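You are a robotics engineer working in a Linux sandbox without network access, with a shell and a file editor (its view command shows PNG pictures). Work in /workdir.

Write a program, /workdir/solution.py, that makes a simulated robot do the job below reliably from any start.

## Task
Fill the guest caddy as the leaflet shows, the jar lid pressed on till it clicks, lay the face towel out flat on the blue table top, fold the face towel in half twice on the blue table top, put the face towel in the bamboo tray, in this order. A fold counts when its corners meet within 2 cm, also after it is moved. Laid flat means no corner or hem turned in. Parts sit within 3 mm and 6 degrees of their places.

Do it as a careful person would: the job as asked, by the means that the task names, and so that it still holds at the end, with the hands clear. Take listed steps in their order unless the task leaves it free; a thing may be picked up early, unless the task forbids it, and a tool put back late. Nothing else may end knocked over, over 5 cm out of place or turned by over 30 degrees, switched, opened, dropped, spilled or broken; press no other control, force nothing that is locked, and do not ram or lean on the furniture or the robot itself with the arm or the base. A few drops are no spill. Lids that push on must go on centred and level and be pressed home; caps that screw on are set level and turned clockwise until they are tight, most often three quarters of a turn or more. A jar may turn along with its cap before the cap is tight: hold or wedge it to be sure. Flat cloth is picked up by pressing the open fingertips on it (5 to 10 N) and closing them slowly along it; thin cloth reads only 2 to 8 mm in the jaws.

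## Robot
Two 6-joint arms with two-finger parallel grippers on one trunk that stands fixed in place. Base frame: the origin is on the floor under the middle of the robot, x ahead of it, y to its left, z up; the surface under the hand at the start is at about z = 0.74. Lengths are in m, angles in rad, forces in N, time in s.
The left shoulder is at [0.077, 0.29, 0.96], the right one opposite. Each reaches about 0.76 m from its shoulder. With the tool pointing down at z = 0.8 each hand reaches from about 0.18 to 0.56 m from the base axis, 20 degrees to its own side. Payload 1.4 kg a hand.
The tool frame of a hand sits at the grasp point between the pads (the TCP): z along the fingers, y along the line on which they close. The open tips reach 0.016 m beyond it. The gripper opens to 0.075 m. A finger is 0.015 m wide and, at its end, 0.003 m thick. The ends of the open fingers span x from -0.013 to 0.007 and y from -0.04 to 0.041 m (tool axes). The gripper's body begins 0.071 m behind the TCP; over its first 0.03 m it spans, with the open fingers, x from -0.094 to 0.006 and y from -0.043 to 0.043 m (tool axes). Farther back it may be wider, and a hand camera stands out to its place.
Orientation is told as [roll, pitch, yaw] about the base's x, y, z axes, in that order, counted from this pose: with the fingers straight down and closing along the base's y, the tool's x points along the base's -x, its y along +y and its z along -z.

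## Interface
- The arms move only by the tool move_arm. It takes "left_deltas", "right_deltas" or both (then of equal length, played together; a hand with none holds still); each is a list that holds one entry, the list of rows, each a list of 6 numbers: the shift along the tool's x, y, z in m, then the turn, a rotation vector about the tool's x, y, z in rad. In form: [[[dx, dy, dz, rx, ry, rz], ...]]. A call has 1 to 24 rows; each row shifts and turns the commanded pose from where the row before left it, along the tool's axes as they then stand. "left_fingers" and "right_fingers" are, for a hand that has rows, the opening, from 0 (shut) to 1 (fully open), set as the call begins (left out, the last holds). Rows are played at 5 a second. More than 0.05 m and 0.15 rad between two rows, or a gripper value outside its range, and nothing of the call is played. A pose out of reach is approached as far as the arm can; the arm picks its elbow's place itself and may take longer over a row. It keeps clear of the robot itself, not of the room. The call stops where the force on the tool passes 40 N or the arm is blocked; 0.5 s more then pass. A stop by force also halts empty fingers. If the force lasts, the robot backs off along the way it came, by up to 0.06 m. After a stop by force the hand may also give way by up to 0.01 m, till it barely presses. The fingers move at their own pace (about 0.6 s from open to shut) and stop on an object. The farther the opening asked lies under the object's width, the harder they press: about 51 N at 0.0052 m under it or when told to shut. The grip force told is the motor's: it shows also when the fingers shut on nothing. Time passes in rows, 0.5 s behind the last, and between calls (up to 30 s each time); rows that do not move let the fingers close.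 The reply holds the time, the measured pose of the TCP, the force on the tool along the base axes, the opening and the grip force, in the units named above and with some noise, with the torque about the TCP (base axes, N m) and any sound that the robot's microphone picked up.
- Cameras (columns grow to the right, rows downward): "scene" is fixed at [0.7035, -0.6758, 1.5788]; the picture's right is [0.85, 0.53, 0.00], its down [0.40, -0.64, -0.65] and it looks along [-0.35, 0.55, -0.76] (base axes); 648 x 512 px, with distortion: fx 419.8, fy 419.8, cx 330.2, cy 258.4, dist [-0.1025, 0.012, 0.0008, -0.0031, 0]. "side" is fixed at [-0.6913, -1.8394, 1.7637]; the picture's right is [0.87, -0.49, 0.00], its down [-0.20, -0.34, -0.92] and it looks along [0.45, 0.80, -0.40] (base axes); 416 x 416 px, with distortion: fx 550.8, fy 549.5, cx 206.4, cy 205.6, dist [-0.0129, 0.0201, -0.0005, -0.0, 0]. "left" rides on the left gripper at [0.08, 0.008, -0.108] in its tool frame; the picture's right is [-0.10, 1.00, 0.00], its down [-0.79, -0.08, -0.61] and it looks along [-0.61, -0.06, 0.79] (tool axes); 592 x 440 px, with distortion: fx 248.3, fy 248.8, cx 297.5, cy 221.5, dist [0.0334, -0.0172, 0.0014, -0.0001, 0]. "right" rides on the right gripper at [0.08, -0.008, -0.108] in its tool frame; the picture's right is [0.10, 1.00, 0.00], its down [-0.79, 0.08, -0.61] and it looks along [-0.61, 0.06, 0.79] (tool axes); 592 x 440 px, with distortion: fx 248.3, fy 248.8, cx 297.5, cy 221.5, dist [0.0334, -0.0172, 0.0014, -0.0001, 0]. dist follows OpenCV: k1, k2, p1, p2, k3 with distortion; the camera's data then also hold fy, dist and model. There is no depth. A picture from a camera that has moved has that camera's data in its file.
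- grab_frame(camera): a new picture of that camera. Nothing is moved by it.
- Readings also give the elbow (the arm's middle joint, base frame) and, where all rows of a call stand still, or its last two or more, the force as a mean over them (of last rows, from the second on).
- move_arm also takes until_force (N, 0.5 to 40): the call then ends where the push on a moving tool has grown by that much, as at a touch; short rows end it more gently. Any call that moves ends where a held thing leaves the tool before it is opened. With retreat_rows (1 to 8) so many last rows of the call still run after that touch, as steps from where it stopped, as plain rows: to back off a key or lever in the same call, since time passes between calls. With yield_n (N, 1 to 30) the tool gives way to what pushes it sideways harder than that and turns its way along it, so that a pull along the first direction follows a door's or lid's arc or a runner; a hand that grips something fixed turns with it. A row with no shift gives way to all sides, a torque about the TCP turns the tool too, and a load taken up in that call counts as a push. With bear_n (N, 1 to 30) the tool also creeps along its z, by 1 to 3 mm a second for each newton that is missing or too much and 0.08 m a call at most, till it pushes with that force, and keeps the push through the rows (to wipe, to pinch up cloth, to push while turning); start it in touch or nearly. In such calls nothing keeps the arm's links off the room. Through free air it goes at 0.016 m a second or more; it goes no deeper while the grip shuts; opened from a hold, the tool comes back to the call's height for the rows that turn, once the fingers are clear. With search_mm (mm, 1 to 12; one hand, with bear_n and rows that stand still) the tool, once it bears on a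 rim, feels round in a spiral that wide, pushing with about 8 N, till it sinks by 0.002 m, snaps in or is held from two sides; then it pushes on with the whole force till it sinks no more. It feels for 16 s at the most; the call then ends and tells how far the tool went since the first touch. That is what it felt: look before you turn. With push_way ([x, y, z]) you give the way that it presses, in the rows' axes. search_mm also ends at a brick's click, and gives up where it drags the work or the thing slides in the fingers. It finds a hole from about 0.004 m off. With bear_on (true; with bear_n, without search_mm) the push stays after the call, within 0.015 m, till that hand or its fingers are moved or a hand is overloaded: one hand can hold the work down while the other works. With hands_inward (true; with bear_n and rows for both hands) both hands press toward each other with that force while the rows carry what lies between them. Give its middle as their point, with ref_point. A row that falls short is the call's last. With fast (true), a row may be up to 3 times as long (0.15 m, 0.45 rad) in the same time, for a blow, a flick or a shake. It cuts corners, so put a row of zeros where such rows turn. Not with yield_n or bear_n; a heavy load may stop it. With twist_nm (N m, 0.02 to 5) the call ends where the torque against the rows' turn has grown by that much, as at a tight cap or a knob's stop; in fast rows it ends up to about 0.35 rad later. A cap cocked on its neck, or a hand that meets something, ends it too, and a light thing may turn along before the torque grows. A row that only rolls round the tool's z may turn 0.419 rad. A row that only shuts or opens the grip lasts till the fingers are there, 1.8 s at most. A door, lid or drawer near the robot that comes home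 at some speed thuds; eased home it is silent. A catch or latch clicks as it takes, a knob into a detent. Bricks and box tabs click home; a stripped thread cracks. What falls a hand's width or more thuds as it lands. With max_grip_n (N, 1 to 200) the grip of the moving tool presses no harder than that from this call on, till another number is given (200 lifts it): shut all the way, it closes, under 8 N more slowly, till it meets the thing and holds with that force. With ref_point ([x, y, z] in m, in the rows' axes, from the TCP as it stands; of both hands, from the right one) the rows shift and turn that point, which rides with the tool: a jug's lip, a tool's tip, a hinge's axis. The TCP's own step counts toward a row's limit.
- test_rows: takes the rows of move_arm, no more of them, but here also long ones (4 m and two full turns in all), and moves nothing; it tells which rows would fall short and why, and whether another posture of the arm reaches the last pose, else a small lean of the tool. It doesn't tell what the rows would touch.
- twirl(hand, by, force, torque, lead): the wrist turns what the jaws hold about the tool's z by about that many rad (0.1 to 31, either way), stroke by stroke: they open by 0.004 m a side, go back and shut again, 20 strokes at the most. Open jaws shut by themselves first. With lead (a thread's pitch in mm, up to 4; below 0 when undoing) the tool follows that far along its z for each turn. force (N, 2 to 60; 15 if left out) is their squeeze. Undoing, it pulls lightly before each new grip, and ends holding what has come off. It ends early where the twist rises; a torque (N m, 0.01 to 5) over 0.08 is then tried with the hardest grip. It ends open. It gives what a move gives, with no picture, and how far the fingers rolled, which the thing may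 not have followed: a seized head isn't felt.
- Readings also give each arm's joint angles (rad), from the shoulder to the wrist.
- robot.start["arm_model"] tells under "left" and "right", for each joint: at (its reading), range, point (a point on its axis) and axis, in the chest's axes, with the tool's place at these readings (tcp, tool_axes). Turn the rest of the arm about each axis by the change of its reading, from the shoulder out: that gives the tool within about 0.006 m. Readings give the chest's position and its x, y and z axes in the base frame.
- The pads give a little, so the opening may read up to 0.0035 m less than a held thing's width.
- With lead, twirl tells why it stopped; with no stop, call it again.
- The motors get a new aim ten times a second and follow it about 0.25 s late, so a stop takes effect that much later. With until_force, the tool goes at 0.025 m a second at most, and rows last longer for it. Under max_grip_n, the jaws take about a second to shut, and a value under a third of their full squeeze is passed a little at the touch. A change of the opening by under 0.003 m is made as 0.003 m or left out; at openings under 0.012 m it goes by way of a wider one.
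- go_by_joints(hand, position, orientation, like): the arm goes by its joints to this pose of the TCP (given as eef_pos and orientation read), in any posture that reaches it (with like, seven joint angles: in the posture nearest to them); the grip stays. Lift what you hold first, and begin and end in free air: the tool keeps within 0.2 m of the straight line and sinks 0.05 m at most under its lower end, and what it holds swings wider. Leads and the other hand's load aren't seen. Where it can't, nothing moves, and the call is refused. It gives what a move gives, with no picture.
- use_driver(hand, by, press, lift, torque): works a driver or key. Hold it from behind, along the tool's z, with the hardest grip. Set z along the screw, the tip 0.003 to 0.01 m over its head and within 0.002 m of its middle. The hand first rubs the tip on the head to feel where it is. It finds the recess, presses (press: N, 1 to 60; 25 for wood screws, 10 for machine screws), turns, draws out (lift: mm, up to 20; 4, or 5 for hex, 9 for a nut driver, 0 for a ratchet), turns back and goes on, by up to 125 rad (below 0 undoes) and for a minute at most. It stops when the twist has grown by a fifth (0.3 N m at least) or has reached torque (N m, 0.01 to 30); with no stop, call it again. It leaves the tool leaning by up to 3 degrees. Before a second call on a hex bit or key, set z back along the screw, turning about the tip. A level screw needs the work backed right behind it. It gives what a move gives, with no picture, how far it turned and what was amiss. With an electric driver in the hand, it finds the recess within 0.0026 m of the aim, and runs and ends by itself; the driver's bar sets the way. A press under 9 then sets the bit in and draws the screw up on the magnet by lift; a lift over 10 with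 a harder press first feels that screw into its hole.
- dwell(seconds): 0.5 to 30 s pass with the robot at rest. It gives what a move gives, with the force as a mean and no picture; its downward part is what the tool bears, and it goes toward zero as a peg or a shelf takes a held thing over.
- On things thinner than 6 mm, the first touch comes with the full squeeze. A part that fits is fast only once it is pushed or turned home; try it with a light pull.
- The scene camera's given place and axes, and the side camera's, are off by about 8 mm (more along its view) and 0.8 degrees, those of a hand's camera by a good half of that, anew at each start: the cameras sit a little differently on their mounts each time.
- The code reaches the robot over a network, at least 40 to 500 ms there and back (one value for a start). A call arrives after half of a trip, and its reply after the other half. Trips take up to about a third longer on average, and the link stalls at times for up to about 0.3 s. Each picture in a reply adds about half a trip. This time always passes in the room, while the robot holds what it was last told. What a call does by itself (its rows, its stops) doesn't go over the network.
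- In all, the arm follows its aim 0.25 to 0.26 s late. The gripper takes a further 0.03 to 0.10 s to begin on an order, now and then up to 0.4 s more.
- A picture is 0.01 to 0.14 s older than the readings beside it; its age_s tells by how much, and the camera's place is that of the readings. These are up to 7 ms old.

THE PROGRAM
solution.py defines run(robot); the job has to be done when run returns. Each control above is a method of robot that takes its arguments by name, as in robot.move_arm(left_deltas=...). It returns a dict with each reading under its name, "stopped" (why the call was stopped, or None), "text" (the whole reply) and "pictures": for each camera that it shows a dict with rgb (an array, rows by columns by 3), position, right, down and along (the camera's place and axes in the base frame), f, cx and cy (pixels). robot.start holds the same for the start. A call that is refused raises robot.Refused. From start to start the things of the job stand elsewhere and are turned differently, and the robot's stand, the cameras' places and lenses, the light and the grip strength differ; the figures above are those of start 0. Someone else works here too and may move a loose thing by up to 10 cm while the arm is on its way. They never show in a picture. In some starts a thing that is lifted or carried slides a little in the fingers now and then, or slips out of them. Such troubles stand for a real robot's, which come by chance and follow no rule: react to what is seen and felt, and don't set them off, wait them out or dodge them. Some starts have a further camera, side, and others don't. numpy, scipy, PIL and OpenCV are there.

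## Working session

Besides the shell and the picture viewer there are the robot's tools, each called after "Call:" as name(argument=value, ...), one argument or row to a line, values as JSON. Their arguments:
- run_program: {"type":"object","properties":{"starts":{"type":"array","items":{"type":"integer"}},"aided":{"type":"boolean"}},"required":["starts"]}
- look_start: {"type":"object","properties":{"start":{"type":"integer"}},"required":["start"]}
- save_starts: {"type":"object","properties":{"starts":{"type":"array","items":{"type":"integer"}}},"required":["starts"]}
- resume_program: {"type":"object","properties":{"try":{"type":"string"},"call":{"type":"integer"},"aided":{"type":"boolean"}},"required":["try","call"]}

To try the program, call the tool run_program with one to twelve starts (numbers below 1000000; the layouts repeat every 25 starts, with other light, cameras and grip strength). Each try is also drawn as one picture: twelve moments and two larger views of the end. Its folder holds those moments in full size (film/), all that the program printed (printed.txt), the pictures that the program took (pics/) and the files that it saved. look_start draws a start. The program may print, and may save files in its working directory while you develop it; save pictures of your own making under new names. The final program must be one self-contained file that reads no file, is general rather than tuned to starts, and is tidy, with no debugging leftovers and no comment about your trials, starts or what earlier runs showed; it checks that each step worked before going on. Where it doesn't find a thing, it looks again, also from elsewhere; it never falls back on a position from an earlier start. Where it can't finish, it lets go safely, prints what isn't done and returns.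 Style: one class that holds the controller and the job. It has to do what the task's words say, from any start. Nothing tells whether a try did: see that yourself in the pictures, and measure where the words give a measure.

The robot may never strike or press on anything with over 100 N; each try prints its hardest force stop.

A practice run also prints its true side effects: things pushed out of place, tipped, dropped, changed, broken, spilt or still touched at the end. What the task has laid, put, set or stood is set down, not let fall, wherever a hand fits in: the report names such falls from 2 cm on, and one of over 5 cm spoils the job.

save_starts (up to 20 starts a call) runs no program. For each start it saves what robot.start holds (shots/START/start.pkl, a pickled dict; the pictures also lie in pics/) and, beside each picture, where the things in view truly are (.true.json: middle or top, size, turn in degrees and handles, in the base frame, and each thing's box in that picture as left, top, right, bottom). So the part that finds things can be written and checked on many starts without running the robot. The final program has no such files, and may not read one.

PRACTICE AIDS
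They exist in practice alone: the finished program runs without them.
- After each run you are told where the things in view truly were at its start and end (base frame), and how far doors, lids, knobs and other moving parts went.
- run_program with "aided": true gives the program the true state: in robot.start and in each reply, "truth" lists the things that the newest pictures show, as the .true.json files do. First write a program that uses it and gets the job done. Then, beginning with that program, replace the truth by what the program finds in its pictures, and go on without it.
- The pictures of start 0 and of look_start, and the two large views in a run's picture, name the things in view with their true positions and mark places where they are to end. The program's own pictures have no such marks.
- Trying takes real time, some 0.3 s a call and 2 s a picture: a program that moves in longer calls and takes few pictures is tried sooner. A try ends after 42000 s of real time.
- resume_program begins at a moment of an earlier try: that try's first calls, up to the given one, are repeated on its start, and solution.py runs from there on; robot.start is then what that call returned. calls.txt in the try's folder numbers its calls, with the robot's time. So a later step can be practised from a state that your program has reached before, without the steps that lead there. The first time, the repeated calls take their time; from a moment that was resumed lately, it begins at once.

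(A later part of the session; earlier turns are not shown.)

View /workdir/view/a.png

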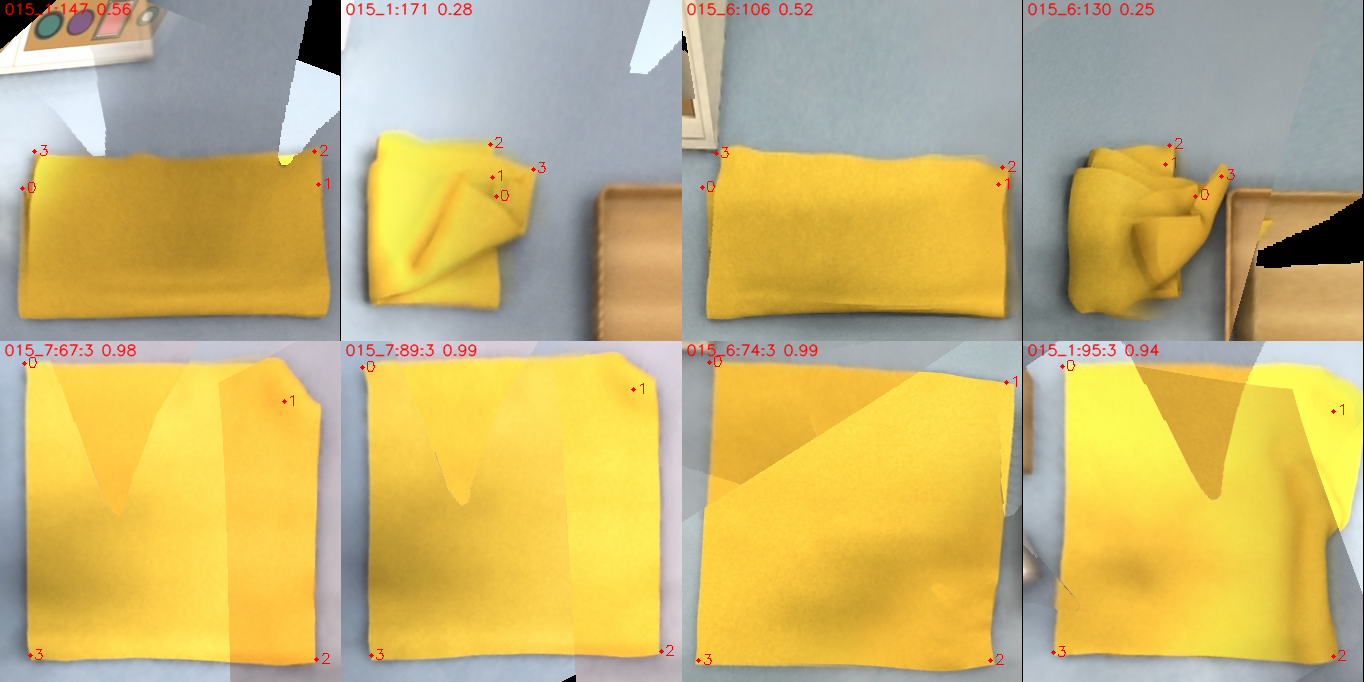

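```bash
cd /workdir; cat > dev/t_sc.py <<'E'
# t_sc.py cols size RUN_start:call ... : crops of the last scene (or cam) picture at or before a call, centred on the towel, with true corners
from lib import *
cols,size=int(sys.argv[1]),int(sys.argv[2]); ims=[];labs=[];C={}
for a in sys.argv[3:]:
    r,n,cam=(a.split(':')+['scene'])[:3]; r=r.replace('_','_start')
    if r not in C: C[r]=run_log(r)['calls']
    rr=next(x[2] for x in C[r][int(n)-1::-1] if x[0]=='grab_frame' and x[1]['camera']==cam); v=make_view(rr['pictures'][cam]); t=towel_truth(rr)
    px=project(v,np.array(t['own_corners'])); m=(px.max(0)+px.min(0))/2; s=size/(np.ptp(px,axis=0).max()*1.25+50)
    M=np.array([[s,0,size/2-s*m[0]],[0,s,size/2-s*m[1]]]); o=cv2.warpAffine(bgr(rr['pictures'][cam]),M,(size,size),flags=cv2.INTER_CUBIC)
    for i,p in enumerate(px*s+M[:,2]): dots(o,p,1,(0,0,255),2); cv2.putText(o,str(i),tuple((p+4).astype(int).tolist()),0,.5,(0,0,255),1)
    ims.append(o); labs.append(a)
montage(ims,cols,'view/a.png',1.0,None,labs)
E
python dev/t_sc.py 4 340 015_1:42 015_1:106 015_6:30 015_6:57 015_7:51 015_15:45 015_1:162 015_6:121
```

```text
(no output)
```

View /workdir/view/a.png

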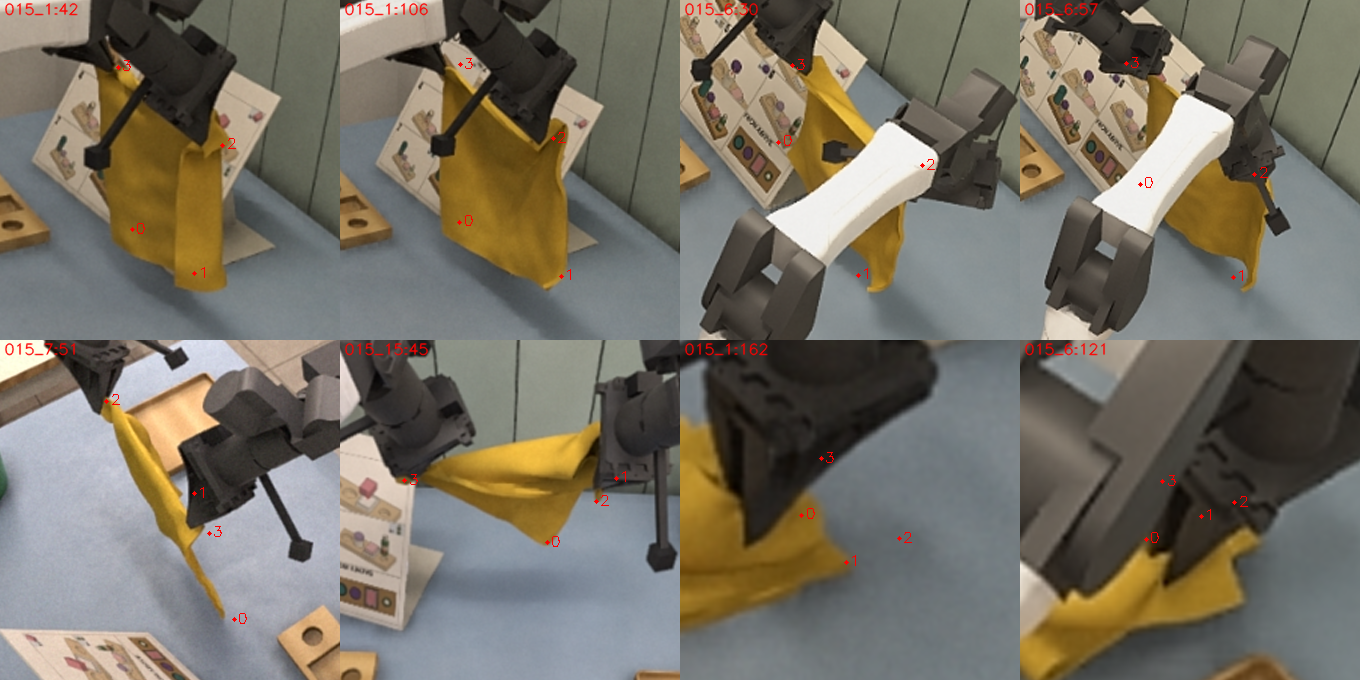

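```bash
cd /workdir; cat > dev/rs.py <<'E'
# rs.py RUN CALL exp.py 'VAR=...' : builds solution.py that goes on from the state saved just before look CALL+1
from lib import *
import base64,zlib
r,n,exp=sys.argv[1:4]; n=int(n); D=pickle.load(open(f'/workdir/runs/{r}/log.pkl','rb')); S=states(r)
st=pickle.loads(S[n+1]); st['arms']=D.get('arms') or GuestCaddyJob(Fake(D['start'])).arms
src=''.join(open(f).read() for f in sorted(glob.glob('/workdir/src/*.py'))+['/workdir/dev/'+x for x in ('harness.py','spy.py','xw.py')])
src+=f'''
import base64, zlib
{sys.argv[4] if len(sys.argv)>4 else ''}
def resumed(robot):
    J = GuestCaddyJob.__new__(GuestCaddyJob); vars(J).update(pickle.loads(zlib.decompress(base64.b64decode({base64.b64encode(zlib.compress(pickle.dumps(st)))!r}))))
    J.robot = robot; _T[1] = {n}; robot.calls += [('none', {{}}, {{}})] * {n}; EXTRA.update(arms=J.arms); return J
'''+open('/workdir/dev/'+exp).read()
compile(src,'x','exec'); open('/workdir/solution.py','w').write(src)
E
python - <<'E'
import sys; sys.path.insert(0,'/workdir/dev')
from ed import edit
edit('dev/harness.py',("_T = [0.0, 0]","_T = [0.0, 0]; EXTRA = {}"),("calls=tap.calls)","calls=tap.calls, **EXTRA)"))
edit('dev/lib.py',("def restore(r,call,D=None):","def overlay(",'''def job_at(D,S,k):
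    "the job as it was just before grab_frame call k, with a robot that returns that picture"
    J=GuestCaddyJob.__new__(GuestCaddyJob); vars(J).update(pickle.loads(S[k])); J.robot=Fake(D['start']); J.robot.r=D['calls'][k-1][2]
    if 'arms' not in D: D['arms']=GuestCaddyJob(J.robot).arms
    J.arms=D['arms']; return J
def restore(r,call,D=None):
    D=D or run_log(r); J=job_at(D,states(r),call)
    return J,D['calls'][call-1][1]['camera'],J.robot.r
'''))
edit('dev/t_top.py',("        rb=Fake(D['start']); J=GuestCaddyJob(rb); vars(J).update(pickle.loads(S[k])); rb.r=D['calls'][k-1][2]\n","        J=job_at(D,S,k)\n"))
edit('dev/xw.py',("def rel(J, tag):","_ls = ",'''def im(v): return (np.asarray(v) * 1000).round().astype(int).tolist()
def rel(J, tag):
    c = tw(J); d = norm(c[:, None, :2] - c[:, :2])
    log(tag, im(c), 'open', J.robot.thing('face towel')['lies_open'], 'near', im(np.sort(d, 1)[:, 1]), 'wide', im(d.max()), jaws(J), [im(J.tip(h)) for h in HANDS if J.tip(h)[2] < .795])
    return c
def square_of(c):
    c = c[np.argsort([heading(p - c.mean(0)) for p in c]), :2]; return np.roll(c, -np.argmin(c @ [1.0, -1.0]), 0)
'''))
edit('src/70_towel.py',
("    def let_slip(self, spots):","    def draw_out(",'''    def let_slip(self, spots, sweep=0.018):
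        """Opens the fingers a little and draws them off over the cloth's edge."""
        lines = {}
        for hand, spot in spots.items():
            shutting = yawed(spot.yaw)[:, 1]
            outward = -1.4 * sweep * shutting * (shutting[:2] @ spot.corner.inward)
            lines[hand] = [spot.tip + 0.45 * outward + 0.001 * UP, spot.tip + outward + 0.01 * UP,
                           spot.tip + outward + 0.05 * UP]
        self.grip(dict.fromkeys(spots, 0.03), rows=1)
        self.carry(lines, spots, spots, 0.007)

'''),
("    def fold(self, takes","    def fold_away(",'''    def fold(self, takes, puts, height, sweep=0.01):
        """Takes an edge over to the opposite one, which is sighted just before they meet."""
        self.pinch(takes)
        self.carry({hand: arc(self.tip(hand), put.tip + 0.015 * (UP + unit(self.tip(hand) - put.tip)),
                              height)[1:] for hand, put in puts.items()}, takes, puts, 0.018)
        for hand, put in puts.items():
            put.tip = put.tip + at(near_corner(self.look(hand), put.corner) - put.corner.xy, 0.0)
        self.carry({hand: [put.tip] for hand, put in puts.items()}, puts, puts, 0.008)
        self.let_slip(puts, sweep)

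'''),
("def fold_away(self, square):","def fold_away(self, square, short=0.03, sweep=0.01):"),
("far.inward - BITE * ahead, TABLE + 0.022))\n        self.fold(takes, puts, 0.115)","far.inward - short * ahead, TABLE + 0.02))\n        self.fold(takes, puts, 0.1, sweep)"),
)
edit('dev/xw.py',("def let_slip(J, spots):\n    rel(J, 'held'); _ls(J, spots)","def let_slip(J, spots, *a):\n    rel(J, 'held'); _ls(J, spots, *a)"))
edit('dev/xw.py',("spy('pinch'","_nc = near_corner\ndef near_corner(v, c):\n    r = _nc(v, c); log('near', v.hand, im(r), im(r - c.xy)); return r\nspy('pinch'"))
E
cat > dev/x7.py <<'E'
def main(robot):
    J = resumed(robot); sq = square_of(rel(J, 'flat'))
    J.fold_away(sq, *ARGS)
    for h in HANDS: J.look(h)
    J.park('left'); J.look('left')
run = tapped(main)
E
python - <<'E'
import pickle
for r in ('015_start1','015_start6'): print(sorted(pickle.load(open(f'/workdir/runs/{r}/states.pkl','rb')))[-30:])
E
python dev/rs.py 015_start1 121 x7.py 'ARGS=(0.03,0.0)'; grep -n "" runs/015_start1/calls.txt | sed -n 120,124p
```

```text
[25, 33, 52, 55, 58, 59, 67, 68, 76, 77, 88, 91, 94, 97, 98, 116, 119, 122, 125, 126, 128, 129, 143, 146, 150, 152, 154, 167, 170, 174]
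[6, 8, 9, 11, 12, 14, 17, 20, 21, 39, 42, 45, 48, 49, 66, 69, 73, 76, 77, 79, 80, 88, 102, 105, 109, 111, 113, 126, 129, 133]
120:120 217.7 s move_arm
121:121 221.9 s move_arm
122:122 222.2 s grab_frame
123:123 222.5 s grab_frame
124:124 227.0 s move_arm
```

```bash
cd /workdir && ls && ls src dev && wc -l src/* && cat src/70_towel.py
```

```text
__pycache__
dev
pics
runs
shots
solution.py
src
start0
view
dev:
base.py
build.sh
cam.py
colstat.py
e1.py
e2.py
e3.py
ed.py
errm.py
fits.pkl
harness.py
ld.py
lg.sh
lib.py
montage.py
pics.py
rs.py
sim.py
spy.py
t_a.py
t_cl.py
t_cl2.py
t_err.py
t_filt.py
t_fing.py
t_fric.py
t_kp.py
t_lay.py
t_leaf.py
t_pe.py
t_pin.py
t_plan.py
t_plan2.py
t_room.py
t_sc.py
t_self.py
t_self2.py
t_self3.py
t_top.py
t_tp.py
t_tr.py
t_tr2.py
t_tw.py
v0.py
x1.py
x2.py
x3.py
x4.py
x5.py
x6.py
x7.py
xc.py
xt.py
xw.py

src:
00_head.py
10_geom.py
20_shapes.py
30_vision.py
35_cloth.py
37_body.py
50_core.py
55_move.py
57_plan.py
60_find.py
65_parts.py
70_towel.py
   26 src/00_head.py
  125 src/10_geom.py
   78 src/20_shapes.py
  280 src/30_vision.py
  183 src/35_cloth.py
  123 src/37_body.py
  194 src/50_core.py
  109 src/55_move.py
  114 src/57_plan.py
   75 src/60_find.py
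  132 src/65_parts.py
  288 src/70_towel.py
 1727 total

    # ------------------------------------------------------------------------ handling cloth

    def see_towel(self, points=None):
        """The towel's whole outline, from as many places as that takes."""
        points = self.cloth.points[::20] if points is None else points
        views, cloth = [], None
        for hand in ("right", "left") * 3:
            wider = points + 0.02 * unit(points - points.mean(0))
            self.park(OTHER[hand])
            self.travel({hand: self.vantage(hand, np.insert(wider, 2, TABLE, 1))}, OPENING)
            views.append(self.look(hand))
            cloth = cloth_outline(views)
            if cloth is None:
                points = self.towel_place()
            elif cloth.seen.mean() < 0.985:
                points = cloth.points[~cloth.seen][::5]
            elif len(views) < 2:
                points = cloth.points[::20]
            else:
                break
        if cloth is None:
            raise Trouble("cannot find the towel")
        self.cloth = cloth
        return cloth

    def towel_place(self):
        """Corners of the freest square for the flat towel: near left, near right, far right and
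        far left."""
        solids, best = self.solids(), (-np.inf, None)
        columns = [Record(**{**vars(box), "half": box.half + 0.1 * UP}) for box in solids]
        square = TOWEL / 2 * np.array([[-1, 1], [-1, -1], [1, -1], [1, 1]])
        sheet = block(square[1:3, 0] + [0.0, DRAG / 2], square[2:, 1], (0.0, 0.0), 0.02)
        shoulders = np.array([self.arms[hand].points[0, :2] for hand in HANDS + HANDS[::-1]])
        front = max(self.table_front + 0.01, STAND.half[0] + 0.03)
        wanted = [0.025 if box is self.leaflet else 0.02 + 1.3 * box.half[2] for box in solids]
        for x, y, yaw in product(front + np.arange(0.15, 0.21, 0.005), np.arange(-0.3, 0.15, 0.007),
                                 (0.0, -0.1, 0.1, -0.2)):
            corners = square @ yawed(yaw)[:2, :2].T + [x, y]
            far = norm(corners - shoulders).max()
            value = min(corners[:, 0].min() - front, 0.022) - 0.4 * max(far - 0.62, 0.0) \
                - 0.01 * far - 0.04 * abs(yaw)
            if value > best[0]:
                room = gaps(sheet @ yawed(yaw).T + [x, y, CLOTH], columns)
                value -= (0.4 * np.maximum(wanted - room, 0) + 2 * np.maximum(0.008 - room, 0)).sum()
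                best = max(best, (value, corners), key=lambda option: option[0])
        return best[1]

    def spot(self, hand, corner, tip, yaw, opening=PINCH):
        """The fingers' ends at a place by a corner, the hand as upright as it can be; or None."""
        facing = self.bearing(hand, tip)
        yaw = facing + wrap(yaw - facing)
        for pitch in sorted(PITCHES, key=abs):
            if self.room(hand, tip_at(tip, tip[2], tool_axes(yaw, pitch)), opening, 0.04,
                         self.solids()) > 0.006:
                return Record(corner=Record(**vars(corner)), tip=tip, yaw=yaw, pitch=pitch,
                              cost=abs(pitch) + 0.1 * abs(yaw - facing))
        return None

    def take_spot(self, hand, corner, twist):
        inset = INSET + 0.005 * np.cos(2 * twist)
        return self.spot(hand, corner, at(corner.xy + inset * corner.inward, CLOTH),
                         heading(corner.inward) + SIDE[hand] * twist)

    def put_spot(self, hand, corner, twist):
        """Where a hand that took a corner with this twist has it just above its place."""
        yaw = heading(corner.inward) + SIDE[hand] * twist
        shutting = yawed(yaw)[:2, 1]
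        bite = 1.4 * BITE * (shutting @ corner.inward) * shutting
        return self.spot(hand, corner, at(corner.xy + (INSET + 0.003) * corner.inward + bite,
                                          TABLE + 0.015), yaw, 0.025)

    def pair(self, options):
        """The cheapest of each hand's options that keep the arms apart on their way; or None."""
        shares = np.linspace(0.0, 1.0, 4)
        for plan in sorted((dict(zip(options, choice)) for choice in product(*options.values())),
                           key=plan_cost):
            takes, puts = ([getattr(plan[hand], end) for hand in HANDS] for end in ("take", "put"))
            lines = swung([spot.tip for spot in takes], [spot.tip for spot in puts], shares)
            if all(self.apart({hand: tip_at(line[i], CLOTH, tool_axes(*attitude(take, put, share)))
                               for hand, line, take, put in zip(HANDS, lines, takes, puts)},
                              PINCH) > 0.004 for i, share in enumerate(shares)):
                return plan
        return None

    def sight(self, spots):
        """Looks at the spots' corners from just above, and moves the spots along with them."""
        for _ in range(2):
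            self.travel({hand: self.aloft(
                hand, [at(spot.corner.xy + INSET * spot.corner.inward, CLOTH + 0.05)],
                [(spot.yaw, spot.pitch)])[0] for hand, spot in spots.items()}, PINCH)
            shifts = []
            for hand, spot in spots.items():
                shifts.append(near_corner(self.look(hand), spot.corner) - spot.corner.xy)
                spot.tip, spot.corner.xy = spot.tip + at(shifts[-1], 0.0), spot.corner.xy + shifts[-1]
            if norm(np.array(shifts)).max() < 0.015:
                break

    def pinch(self, spots):
        """Presses the open fingers on the cloth and shuts them; after a miss, farther in."""
        for _ in range(3):
            self.sight(spots)
            poses = {hand: tip_at(spot.tip, CLOTH, tool_axes(spot.yaw, spot.pitch))
                     for hand, spot in spots.items()}
            self.move({hand: [raised(pose, 0.04)] for hand, pose in poses.items()}, step=0.02)
            stop = self.move({hand: [pose] for hand, pose in poses.items()}, step=0.01, press=6.0,
                             rest=1)
            if stop:
                raise Trouble(stop)
            self.grip(dict.fromkeys(spots, 0.0), max_grip_n=50.0)
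            self.move({hand: [raised(pose, 0.015)] for hand, pose in poses.items()}, step=0.01)
            spots = {hand: spot for hand, spot in spots.items() if not self.holds_cloth(hand)}
            if not spots:
                return
            self.withdraw(spots)
            for spot in spots.values():
                spot.tip = spot.tip + at(0.005 * spot.corner.inward, 0.0)
        raise Trouble("missed the towel")

    def holds_cloth(self, hand):
        return 0.0017 < self.reading[hand + "_opening"] < 0.02

    def aloft(self, hand, tips, attitudes):
        """Poses with the fingers' ends at the tips, leaning where the arm needs it."""
        def pose(i, lean):
            across = turned_left(unit(tips[i][:2] - self.arms[hand].points[0, :2]))
            return tip_at(tips[i], tips[i][2], rot(-lean * at(across, 0.0)) @ tool_axes(*attitudes[i]))

        def least_lean(i):
            leans = sorted(np.arange(-0.6, 1.5, 0.1), key=abs)
            for solids in (self.solids(), []):
                for lean in leans:
                    if self.room(hand, pose(i, lean), 0.01, 0.0, solids) > 0.005:
                        return lean
            return 0.0

        leans = np.array([least_lean(i) for i in range(len(tips))])
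        slope = 0.1 * np.abs(np.arange(len(tips))[:, None] - np.arange(len(tips)))
        leans = np.maximum((leans - slope).max(1), 0.0) + np.minimum((leans + slope).min(1), 0.0)
        return [pose(i, lean) for i, lean in enumerate(leans)]

    def carry(self, lines, firsts, lasts, step=0.02, **options):
        """Takes the fingers' ends along lines of as many points, in step with each other, while
        each hand turns from the attitude of one spot to that of another."""
        lines = {hand: np.array([self.tip(hand), *line]) for hand, line in lines.items()}
        run = np.cumsum([0.0, *np.max([norm(np.diff(line, axis=0)) for line in lines.values()], 0)])
        where = np.linspace(0.0, run[-1], int(run[-1] / step) + 2)[1:]
        stop = self.move({hand: self.aloft(
            hand, np.column_stack([np.interp(where, run, values) for values in line.T]),
            [attitude(firsts[hand], lasts[hand], share) for share in where / run[-1]])
            for hand, line in lines.items()}, step=0.07, **options)
        if stop:
            raise Trouble(stop)

    def tip(self, hand):
        p, axes = self.pose(hand)
        return p + axes @ TIP

    def let_slip(self, spots, sweep=0.018):
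        """Opens the fingers a little and draws them off over the cloth's edge."""
        lines = {}
        for hand, spot in spots.items():
            shutting = yawed(spot.yaw)[:, 1]
            outward = -1.4 * sweep * shutting * (shutting[:2] @ spot.corner.inward)
            lines[hand] = [spot.tip + 0.45 * outward + 0.001 * UP, spot.tip + outward + 0.01 * UP,
                           spot.tip + outward + 0.05 * UP]
        self.grip(dict.fromkeys(spots, 0.03), rows=1)
        self.carry(lines, spots, spots, 0.007)

    def draw_out(self, tops, puts, ahead, lengths, drag, step=0.02):
        """Lowers cloth that hangs by these lengths till it touches, and lays it back to the puts."""
        def line(put, length):
            steps = [(length + drag, length + 0.03), (length + drag, length - 0.005),
                     (length - 0.025, length - 0.04), (0.05, 0.04), (0.02, 0.02), (0.0, 0.015)]
            return [put.tip + at(far * ahead, height - 0.015) for far, height in steps]

        self.carry({hand: line(put, lengths[hand]) for hand, put in puts.items()}, tops, puts, step)
        self.let_slip(puts)

    def withdraw(self, hands):
        """Opens the fingers and lifts the hands clear of the cloth."""
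        self.grip(dict.fromkeys(hands, PINCH), rows=2)
        self.move({hand: [self.lifted(hand, self.pose(hand), 0.84)] for hand in hands}, step=0.02)

    # ------------------------------------------------------------------------ the towel's steps

    def plan_lay(self, hem, square):
        """How the hands take a hem and lay it along the near side of the square; or None."""
        plans = []
        for flip in (1, -1):
            options = {hand: [] for hand in HANDS}
            for hand, end, goal in zip(HANDS, hem.ends[::flip], corners_of(square)):
                for twist, cost in TWISTS.items():
                    take = self.take_spot(hand, end, twist)
                    put = take and self.put_spot(hand, goal, twist)
                    if put:
                        options[hand].append(Record(
                            take=take, put=put, cost=cost + take.cost + put.cost + 0.3 * (flip < 0)))
            plans.append(self.pair(options))
        return min(filter(None, plans), key=plan_cost, default=None)

    def best_lay(self, cloth, square):
        best = (np.inf, None)
        for hem in hems(cloth)[:8]:
            plan = hem.doubt < best[0] - 0.3 and self.plan_lay(hem, square)
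            if plan and hem.doubt + 0.4 * plan_cost(plan) < best[0]:
                best = hem.doubt + 0.4 * plan_cost(plan), plan
        return best[1]

    def lay(self, plan, square, drag=DRAG):
        """Lifts the towel by a hem till it hangs, and draws it out on the table towards the robot."""
        takes, puts = ({hand: getattr(plan[hand], end) for hand in HANDS} for end in ("take", "put"))
        ahead = unit(square[3] - square[0])
        lengths = {hand: (square[3] - puts[hand].tip[:2]) @ ahead for hand in HANDS}

        def over(hand, far, height):
            return at(puts[hand].tip[:2] + far * ahead, TABLE + height)

        self.pinch(takes)
        lines = swung([self.tip(hand) for hand in HANDS], [over(hand, 0.12, 0.0) for hand in HANDS],
                      (0.0, 0.3, 0.65, 1.0))
        tops = {hand: Record(yaw=(self.bearing(hand, over(hand, 0.3, 0.0)) + 2 * puts[hand].yaw) / 3,
                             pitch=0.0) for hand in HANDS}
        self.carry({hand: [*map(at, line, TABLE + np.array([0.06, 0.11, 0.15, 0.19])),
                           over(hand, 0.2, 0.33), over(hand, lengths[hand] + drag, 0.32)]
                    for hand, line in zip(HANDS, lines)}, takes, tops, 0.025, rest=3)
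        self.draw_out(tops, puts, ahead, lengths, drag)

    def fold(self, takes, puts, height, sweep=0.01):
        """Takes an edge over to the opposite one, which is sighted just before they meet."""
        self.pinch(takes)
        self.carry({hand: arc(self.tip(hand), put.tip + 0.015 * (UP + unit(self.tip(hand) - put.tip)),
                              height)[1:] for hand, put in puts.items()}, takes, puts, 0.018)
        for hand, put in puts.items():
            put.tip = put.tip + at(near_corner(self.look(hand), put.corner) - put.corner.xy, 0.0)
        self.carry({hand: [put.tip] for hand, put in puts.items()}, puts, puts, 0.008)
        self.let_slip(puts, sweep)

    def fold_away(self, square, short=0.03, sweep=0.01):
        """The first fold: both hands take the near hem to the far one."""
        corners, takes, puts = corners_of(square), {}, {}
        for hand, near, far in zip(HANDS, corners[:2], corners[:1:-1]):
            takes[hand] = next(filter(None, (self.take_spot(hand, near, twist)
                                             for twist in (-0.8, -0.6, -0.4, -0.2, 0.8))), None)
            if takes[hand] is None:
                raise Trouble("no way to take the towel's near corners")
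            ahead, facing = unit(far.xy - near.xy), self.bearing(hand, far.xy)
            yaw = heading(ahead) - SIDE[hand] * np.pi / 2
            puts[hand] = Record(corner=far, yaw=np.clip(yaw, facing - 1.8, facing + 1.8), pitch=0.0,
                                tip=at(far.xy + INSET * far.inward - short * ahead, TABLE + 0.02))
        self.fold(takes, puts, 0.1, sweep)

    def edge_spot(self, corner, along, far):
        """Where the right hand shuts across the edge that leads this way from a corner."""
        across = unit(corner.inward - (corner.inward @ along) * along)
        tip = at(corner.xy + far * along + 0.012 * across, CLOTH)
        spots = [self.spot("right", corner, tip, heading(-along) + turn)
                 for turn in (0.0, 0.2, -0.2, 0.4, -0.4, np.pi)]
        if not any(spots):
            raise Trouble("no way to take the towel's edge")
        return next(filter(None, spots))

    def fold_across(self, half, far=0.06):
        """The second fold: the right hand takes the left side to the right one."""
        corners = corners_of(half)
        take = self.edge_spot(corners[3], unit(half[0] - half[3]), far)
        along, across = unit(half[1] - half[2]), unit(half[3] - half[2])
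        put = Record(corner=corners[2], yaw=heading(-along), pitch=0.0,
                     tip=at(half[2] + far * along + (0.012 + BITE) * across, TABLE + 0.028))
        self.park("left")
        self.fold({"right": take}, {"right": put}, 0.115)

    def move_to_tray(self, quarter, far=0.06):
        """Lifts the folded towel by its open side and draws it out in the tray."""
        along, tray = unit(quarter[1] - quarter[2]), self.things["tray"]
        take = self.edge_spot(corners_of(quarter)[2], along, far)
        axes = yawed(wrap(heading(tray.axes[:, 0]), np.pi / 2))[:2, :2]
        corner = Record(xy=tray.p[:2] + axes @ [0.075, -0.075], inward=axes @ [-0.7, 0.7])
        put = Record(corner=corner, yaw=take.yaw + wrap(heading(axes[:, 0]) - heading(-along)),
                     pitch=0.0, tip=at(corner.xy + axes @ [-far, 0.012 + BITE], TABLE + 0.03))
        self.park("left")
        self.pinch({"right": take})
        tip, length = self.tip("right"), 0.125
        self.carry({"right": [at(tip[:2] + 0.05 * axes[:, 1], TABLE + 0.1),
                              at(tip[:2] + 0.08 * axes[:, 1], TABLE + 0.19),
                              at(put.tip[:2] + length * axes[:, 1], TABLE + 0.19)]},
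                   {"right": take}, {"right": put}, 0.02, rest=3)
        self.draw_out({"right": put}, {"right": put}, axes[:, 1], {"right": length}, 0.005, 0.015)
```

```bash
cd /workdir && cat dev/xw.py dev/x6.py dev/x7.py dev/rs.py dev/spy.py dev/build.sh
```

```text
def tw(J, tag=None, cams=('scene',)):
    for c in cams: J.robot.grab_frame(camera=c)
    t = J.robot.thing('face towel')
    if t is None: return log(tag, 'no truth')
    c = np.array(t['own_corners'])
    if tag: log(tag, 'open', t['lies_open'], 'top', t['top_z'], (c * 1000).round().astype(int).tolist(), 'sides', mm(norm(c - np.roll(c, -1, 0))), 'jaws', jaws(J))
    return c
def jaws(J): return mm([J.reading[h + '_opening'] for h in HANDS])
def seen(J, tag, points=None):
    cl = J.see_towel(points); q = quadrangle(cl); tw(J, tag); fl = flat_corners(cl)
    log('   seen', fl is not None, round(cl.seen.mean(), 2), 'area', round(cl.area, 4), q and (mm(q.corners), 'sides', mm(q.sides), 'missing', mm(q.missing), 'misfit', mm(q.misfit)))
    return cl, fl
_nc = near_corner
def near_corner(v, c):
    r = _nc(v, c); log('near', v.hand, im(r), im(r - c.xy)); return r
spy('pinch', lambda J, r, spots, *a, **k: (lambda c: f'jaws {jaws(J)} ' + str({h: (int(norm(c - J.tip(h)).argmin()), mm(norm(c - J.tip(h)).min())) for h in spots}))(tw(J)))
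def im(v): return (np.asarray(v) * 1000).round().astype(int).tolist()
def rel(J, tag):
    c = tw(J); d = norm(c[:, None, :2] - c[:, :2])
    log(tag, im(c), 'open', J.robot.thing('face towel')['lies_open'], 'near', im(np.sort(d, 1)[:, 1]), 'wide', im(d.max()), jaws(J), [im(J.tip(h)) for h in HANDS if J.tip(h)[2] < .795])
    return c
def square_of(c):
    c = c[np.argsort([heading(p - c.mean(0)) for p in c]), :2]; return np.roll(c, -np.argmin(c @ [1.0, -1.0]), 0)
_ls = GuestCaddyJob.let_slip
def let_slip(J, spots, *a):
    rel(J, 'held'); _ls(J, spots, *a); rel(J, 'free')
GuestCaddyJob.let_slip = let_slip
_do = GuestCaddyJob.draw_out
def draw_out(J, *a):
    rel(J, 'hang'); _do(J, *a)
GuestCaddyJob.draw_out = draw_out
def flatten(J, sq, points):
    for i in range(5):
        cl, fl = seen(J, 'LOOK', points); points = sq
        if fl is not None: return fl
        plan = J.best_lay(cl, sq)
        if plan is None: raise Trouble('no plan')
        log('LAY', {h: (mm(o.take.tip[:2]), round(o.take.yaw, 2), o.take.pitch, round(o.put.yaw, 2), o.put.pitch) for h, o in plan.items()})
        try: J.lay(plan, sq)
        except Trouble as e: log('TROUBLE', e); J.withdraw(HANDS)
    raise Trouble('not flat')
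def folds(J, fl):
    J.fold_away(fl)
    cl, _ = seen(J, 'HALF', np.array([fl[2], fl[3], (fl[0] + fl[3]) / 2, (fl[1] + fl[2]) / 2])); q = quadrangle(cl).corners
    J.fold_across(q)
    cl, _ = seen(J, 'QUARTER', np.array([q[1], q[2], (q[0] + q[1]) / 2, (q[3] + q[2]) / 2])); q = quadrangle(cl).corners
    J.move_to_tray(q)
    J.park(*HANDS); rel(J, 'END')
def main(robot):
    J = GuestCaddyJob(robot)
    J.find(['caddy', 'tray'], HANDS)
    for n in SEATS:
        t = true_of(J, n)
        if t: J.things[n] = Record(p=t[0], axes=yawed(t[1]))
    sq = J.towel_place(); log('square', mm(sq))
    folds(J, flatten(J, sq, sq + [0.04, 0]))
run = tapped(main)
def main(robot):
    J = resumed(robot); sq = square_of(rel(J, 'flat'))
    J.fold_away(sq, *ARGS)
    for h in HANDS: J.look(h)
    J.park('left'); J.look('left')
run = tapped(main)
# rs.py RUN CALL exp.py 'VAR=...' : builds solution.py that goes on from the state saved just before look CALL+1
from lib import *
import base64,zlib
r,n,exp=sys.argv[1:4]; n=int(n); D=pickle.load(open(f'/workdir/runs/{r}/log.pkl','rb')); S=states(r)
st=pickle.loads(S[n+1]); st['arms']=D.get('arms') or GuestCaddyJob(Fake(D['start'])).arms
src=''.join(open(f).read() for f in sorted(glob.glob('/workdir/src/*.py'))+['/workdir/dev/'+x for x in ('harness.py','spy.py','xw.py')])
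src+=f'''
import base64, zlib
{sys.argv[4] if len(sys.argv)>4 else ''}
def resumed(robot):
    J = GuestCaddyJob.__new__(GuestCaddyJob); vars(J).update(pickle.loads(zlib.decompress(base64.b64decode({base64.b64encode(zlib.compress(pickle.dumps(st)))!r}))))
    J.robot = robot; _T[1] = {n}; robot.calls += [('none', {{}}, {{}})] * {n}; EXTRA.update(arms=J.arms); return J
'''+open('/workdir/dev/'+exp).read()
compile(src,'x','exec'); open('/workdir/solution.py','w').write(src)

TRUE_NAME = dict(dish='soap dish', soap='guest soap', jar='balm jar', lid='jar lid', bottle='lotion bottle', mug='tooth mug', caddy='guest caddy', tray='bamboo tray')
def mm(v): return np.round(np.asarray(v) * 1000, 1).tolist()
def true_of(J, name):
    t = next((t for t in J.robot.truth or [] if t['name'] == TRUE_NAME[name] and 'centre' in t), None)
    return t and (np.array([*t['centre'][:2], t['foot_top_z'][0]]), np.radians(t['yaw'] + 90), t['tilt'])
def versus(J, name):
    t, th = true_of(J, name), J.things.get(name)
    if not t or not th: return f'{name} none'
    per = SHAPES[name].period
    return f"{name} {mm(th.p - t[0])}" + (' %.1fdeg' % np.degrees(wrap(heading(th.axes[:, 0]) - t[1], min(per, np.pi))) if per else '')
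def in_seat(J, name):
    t, c = true_of(J, name), true_of(J, 'caddy')
    if not t or not c: return 'no truth'
    return f"true rel seat {mm((t[0] - c[0]) @ yawed(c[1]) - [0, SEATS[name][0], SEATS[name][1]])} yaw {np.degrees(wrap(t[1] - c[1], np.pi)):.0f} tilt {t[2]}"
def spy(name, say):
    if not hasattr(GuestCaddyJob, name): return
    f = getattr(GuestCaddyJob, name)
    def g(self, *a, **k):
        try: r = f(self, *a, **k)
        except Trouble as e:
            if not getattr(e, 'told', 0): log('TROUBLE in', name, e); e.told = 1
            raise
        try: s = say(self, r, *a, **k)
        except Exception as e: s = 'spy error %r' % e
        if s is not None: log(name, s)
        return r
    setattr(GuestCaddyJob, name, g)
def short(r): return r and {k: np.round(v, 3).tolist() for k, v in vars(r).items() if isinstance(v, (float, int, np.floating))}
spy('find', lambda J, r, names, *a, **k: [versus(J, n) for n in J.things] + [J.table_front, [v.landmarks for v in r]])
spy('see_part', lambda J, r, views, n, *a: f'{n} ' + ('%.2f' % J.things[n].score if r else 'NOT FOUND'))
spy('fit_part', lambda J, r, v, n: f'{versus(J, n)} share {r.share:.2f} n {r.count} {v.landmarks}')
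spy('plan_hold', lambda J, r, n, *a, **k: f'{n} {short(r)}')
spy('see_held', lambda J, r, v, n: f'{n} twist {mm(r.twist[:3] @ v.tool)} {mm(r.twist[3:] @ v.tool)} share {r.share:.2f} n {r.count} {v.landmarks} est rel seat {mm((r.p - J.seat(n).p) @ J.seat(n).axes)} {in_seat(J, n)}')
spy('settle', lambda J, r, h, pose, *a, **k: f'err {mm(J.pose(h)[0] - pose[0])} ' + ''.join(in_seat(J, n) for n in J.held))
spy('grip', lambda J, r, o, *a, **k: [(J.reading[h + '_opening'], J.reading[h + '_finger_force']) for h in o])
spy('go', lambda J, r, h, *p, **k: f"press {k['press']} err {mm(J.pose(h)[0] - p[-1][0])} F {J.force(h)} " + ''.join(in_seat(J, n) for n in J.held) if k.get('press') else None)
spy('play', lambda J, r, aims, *a, **k: 'SEARCH ' + ''.join(in_seat(J, n) for n in J.held) if 'search_mm' in k else None)
spy('travel', lambda J, r, *a, **k: None)
spy('pick', lambda J, r, n, *a, **k: None)
spy('insert', lambda J, r, n, *a, **k: f'DONE {n} {in_seat(J, n)} {versus(J, "caddy")}')
STATES = {}
_look = GuestCaddyJob.look
def look(self, hand):
    STATES[_T[1] + 1] = pickle.dumps({k: v for k, v in vars(self).items() if k not in ('robot', 'arms') and k != 'reading'} | {'reading': {k: v for k, v in self.reading.items() if k not in ('pictures', 'text')}})
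    pickle.dump(STATES, open('states.pkl', 'wb'))
    return _look(self, hand)
GuestCaddyJob.look = look
#!/bin/bash
# usage: build.sh [experiment files...]; with none: the clean solution
cd /workdir
if [ $# -eq 0 ]; then cat src/*.py > solution.py; else cat src/*.py dev/harness.py "$@" > solution.py; fi
python -m py_compile solution.py && wc -l solution.py
```

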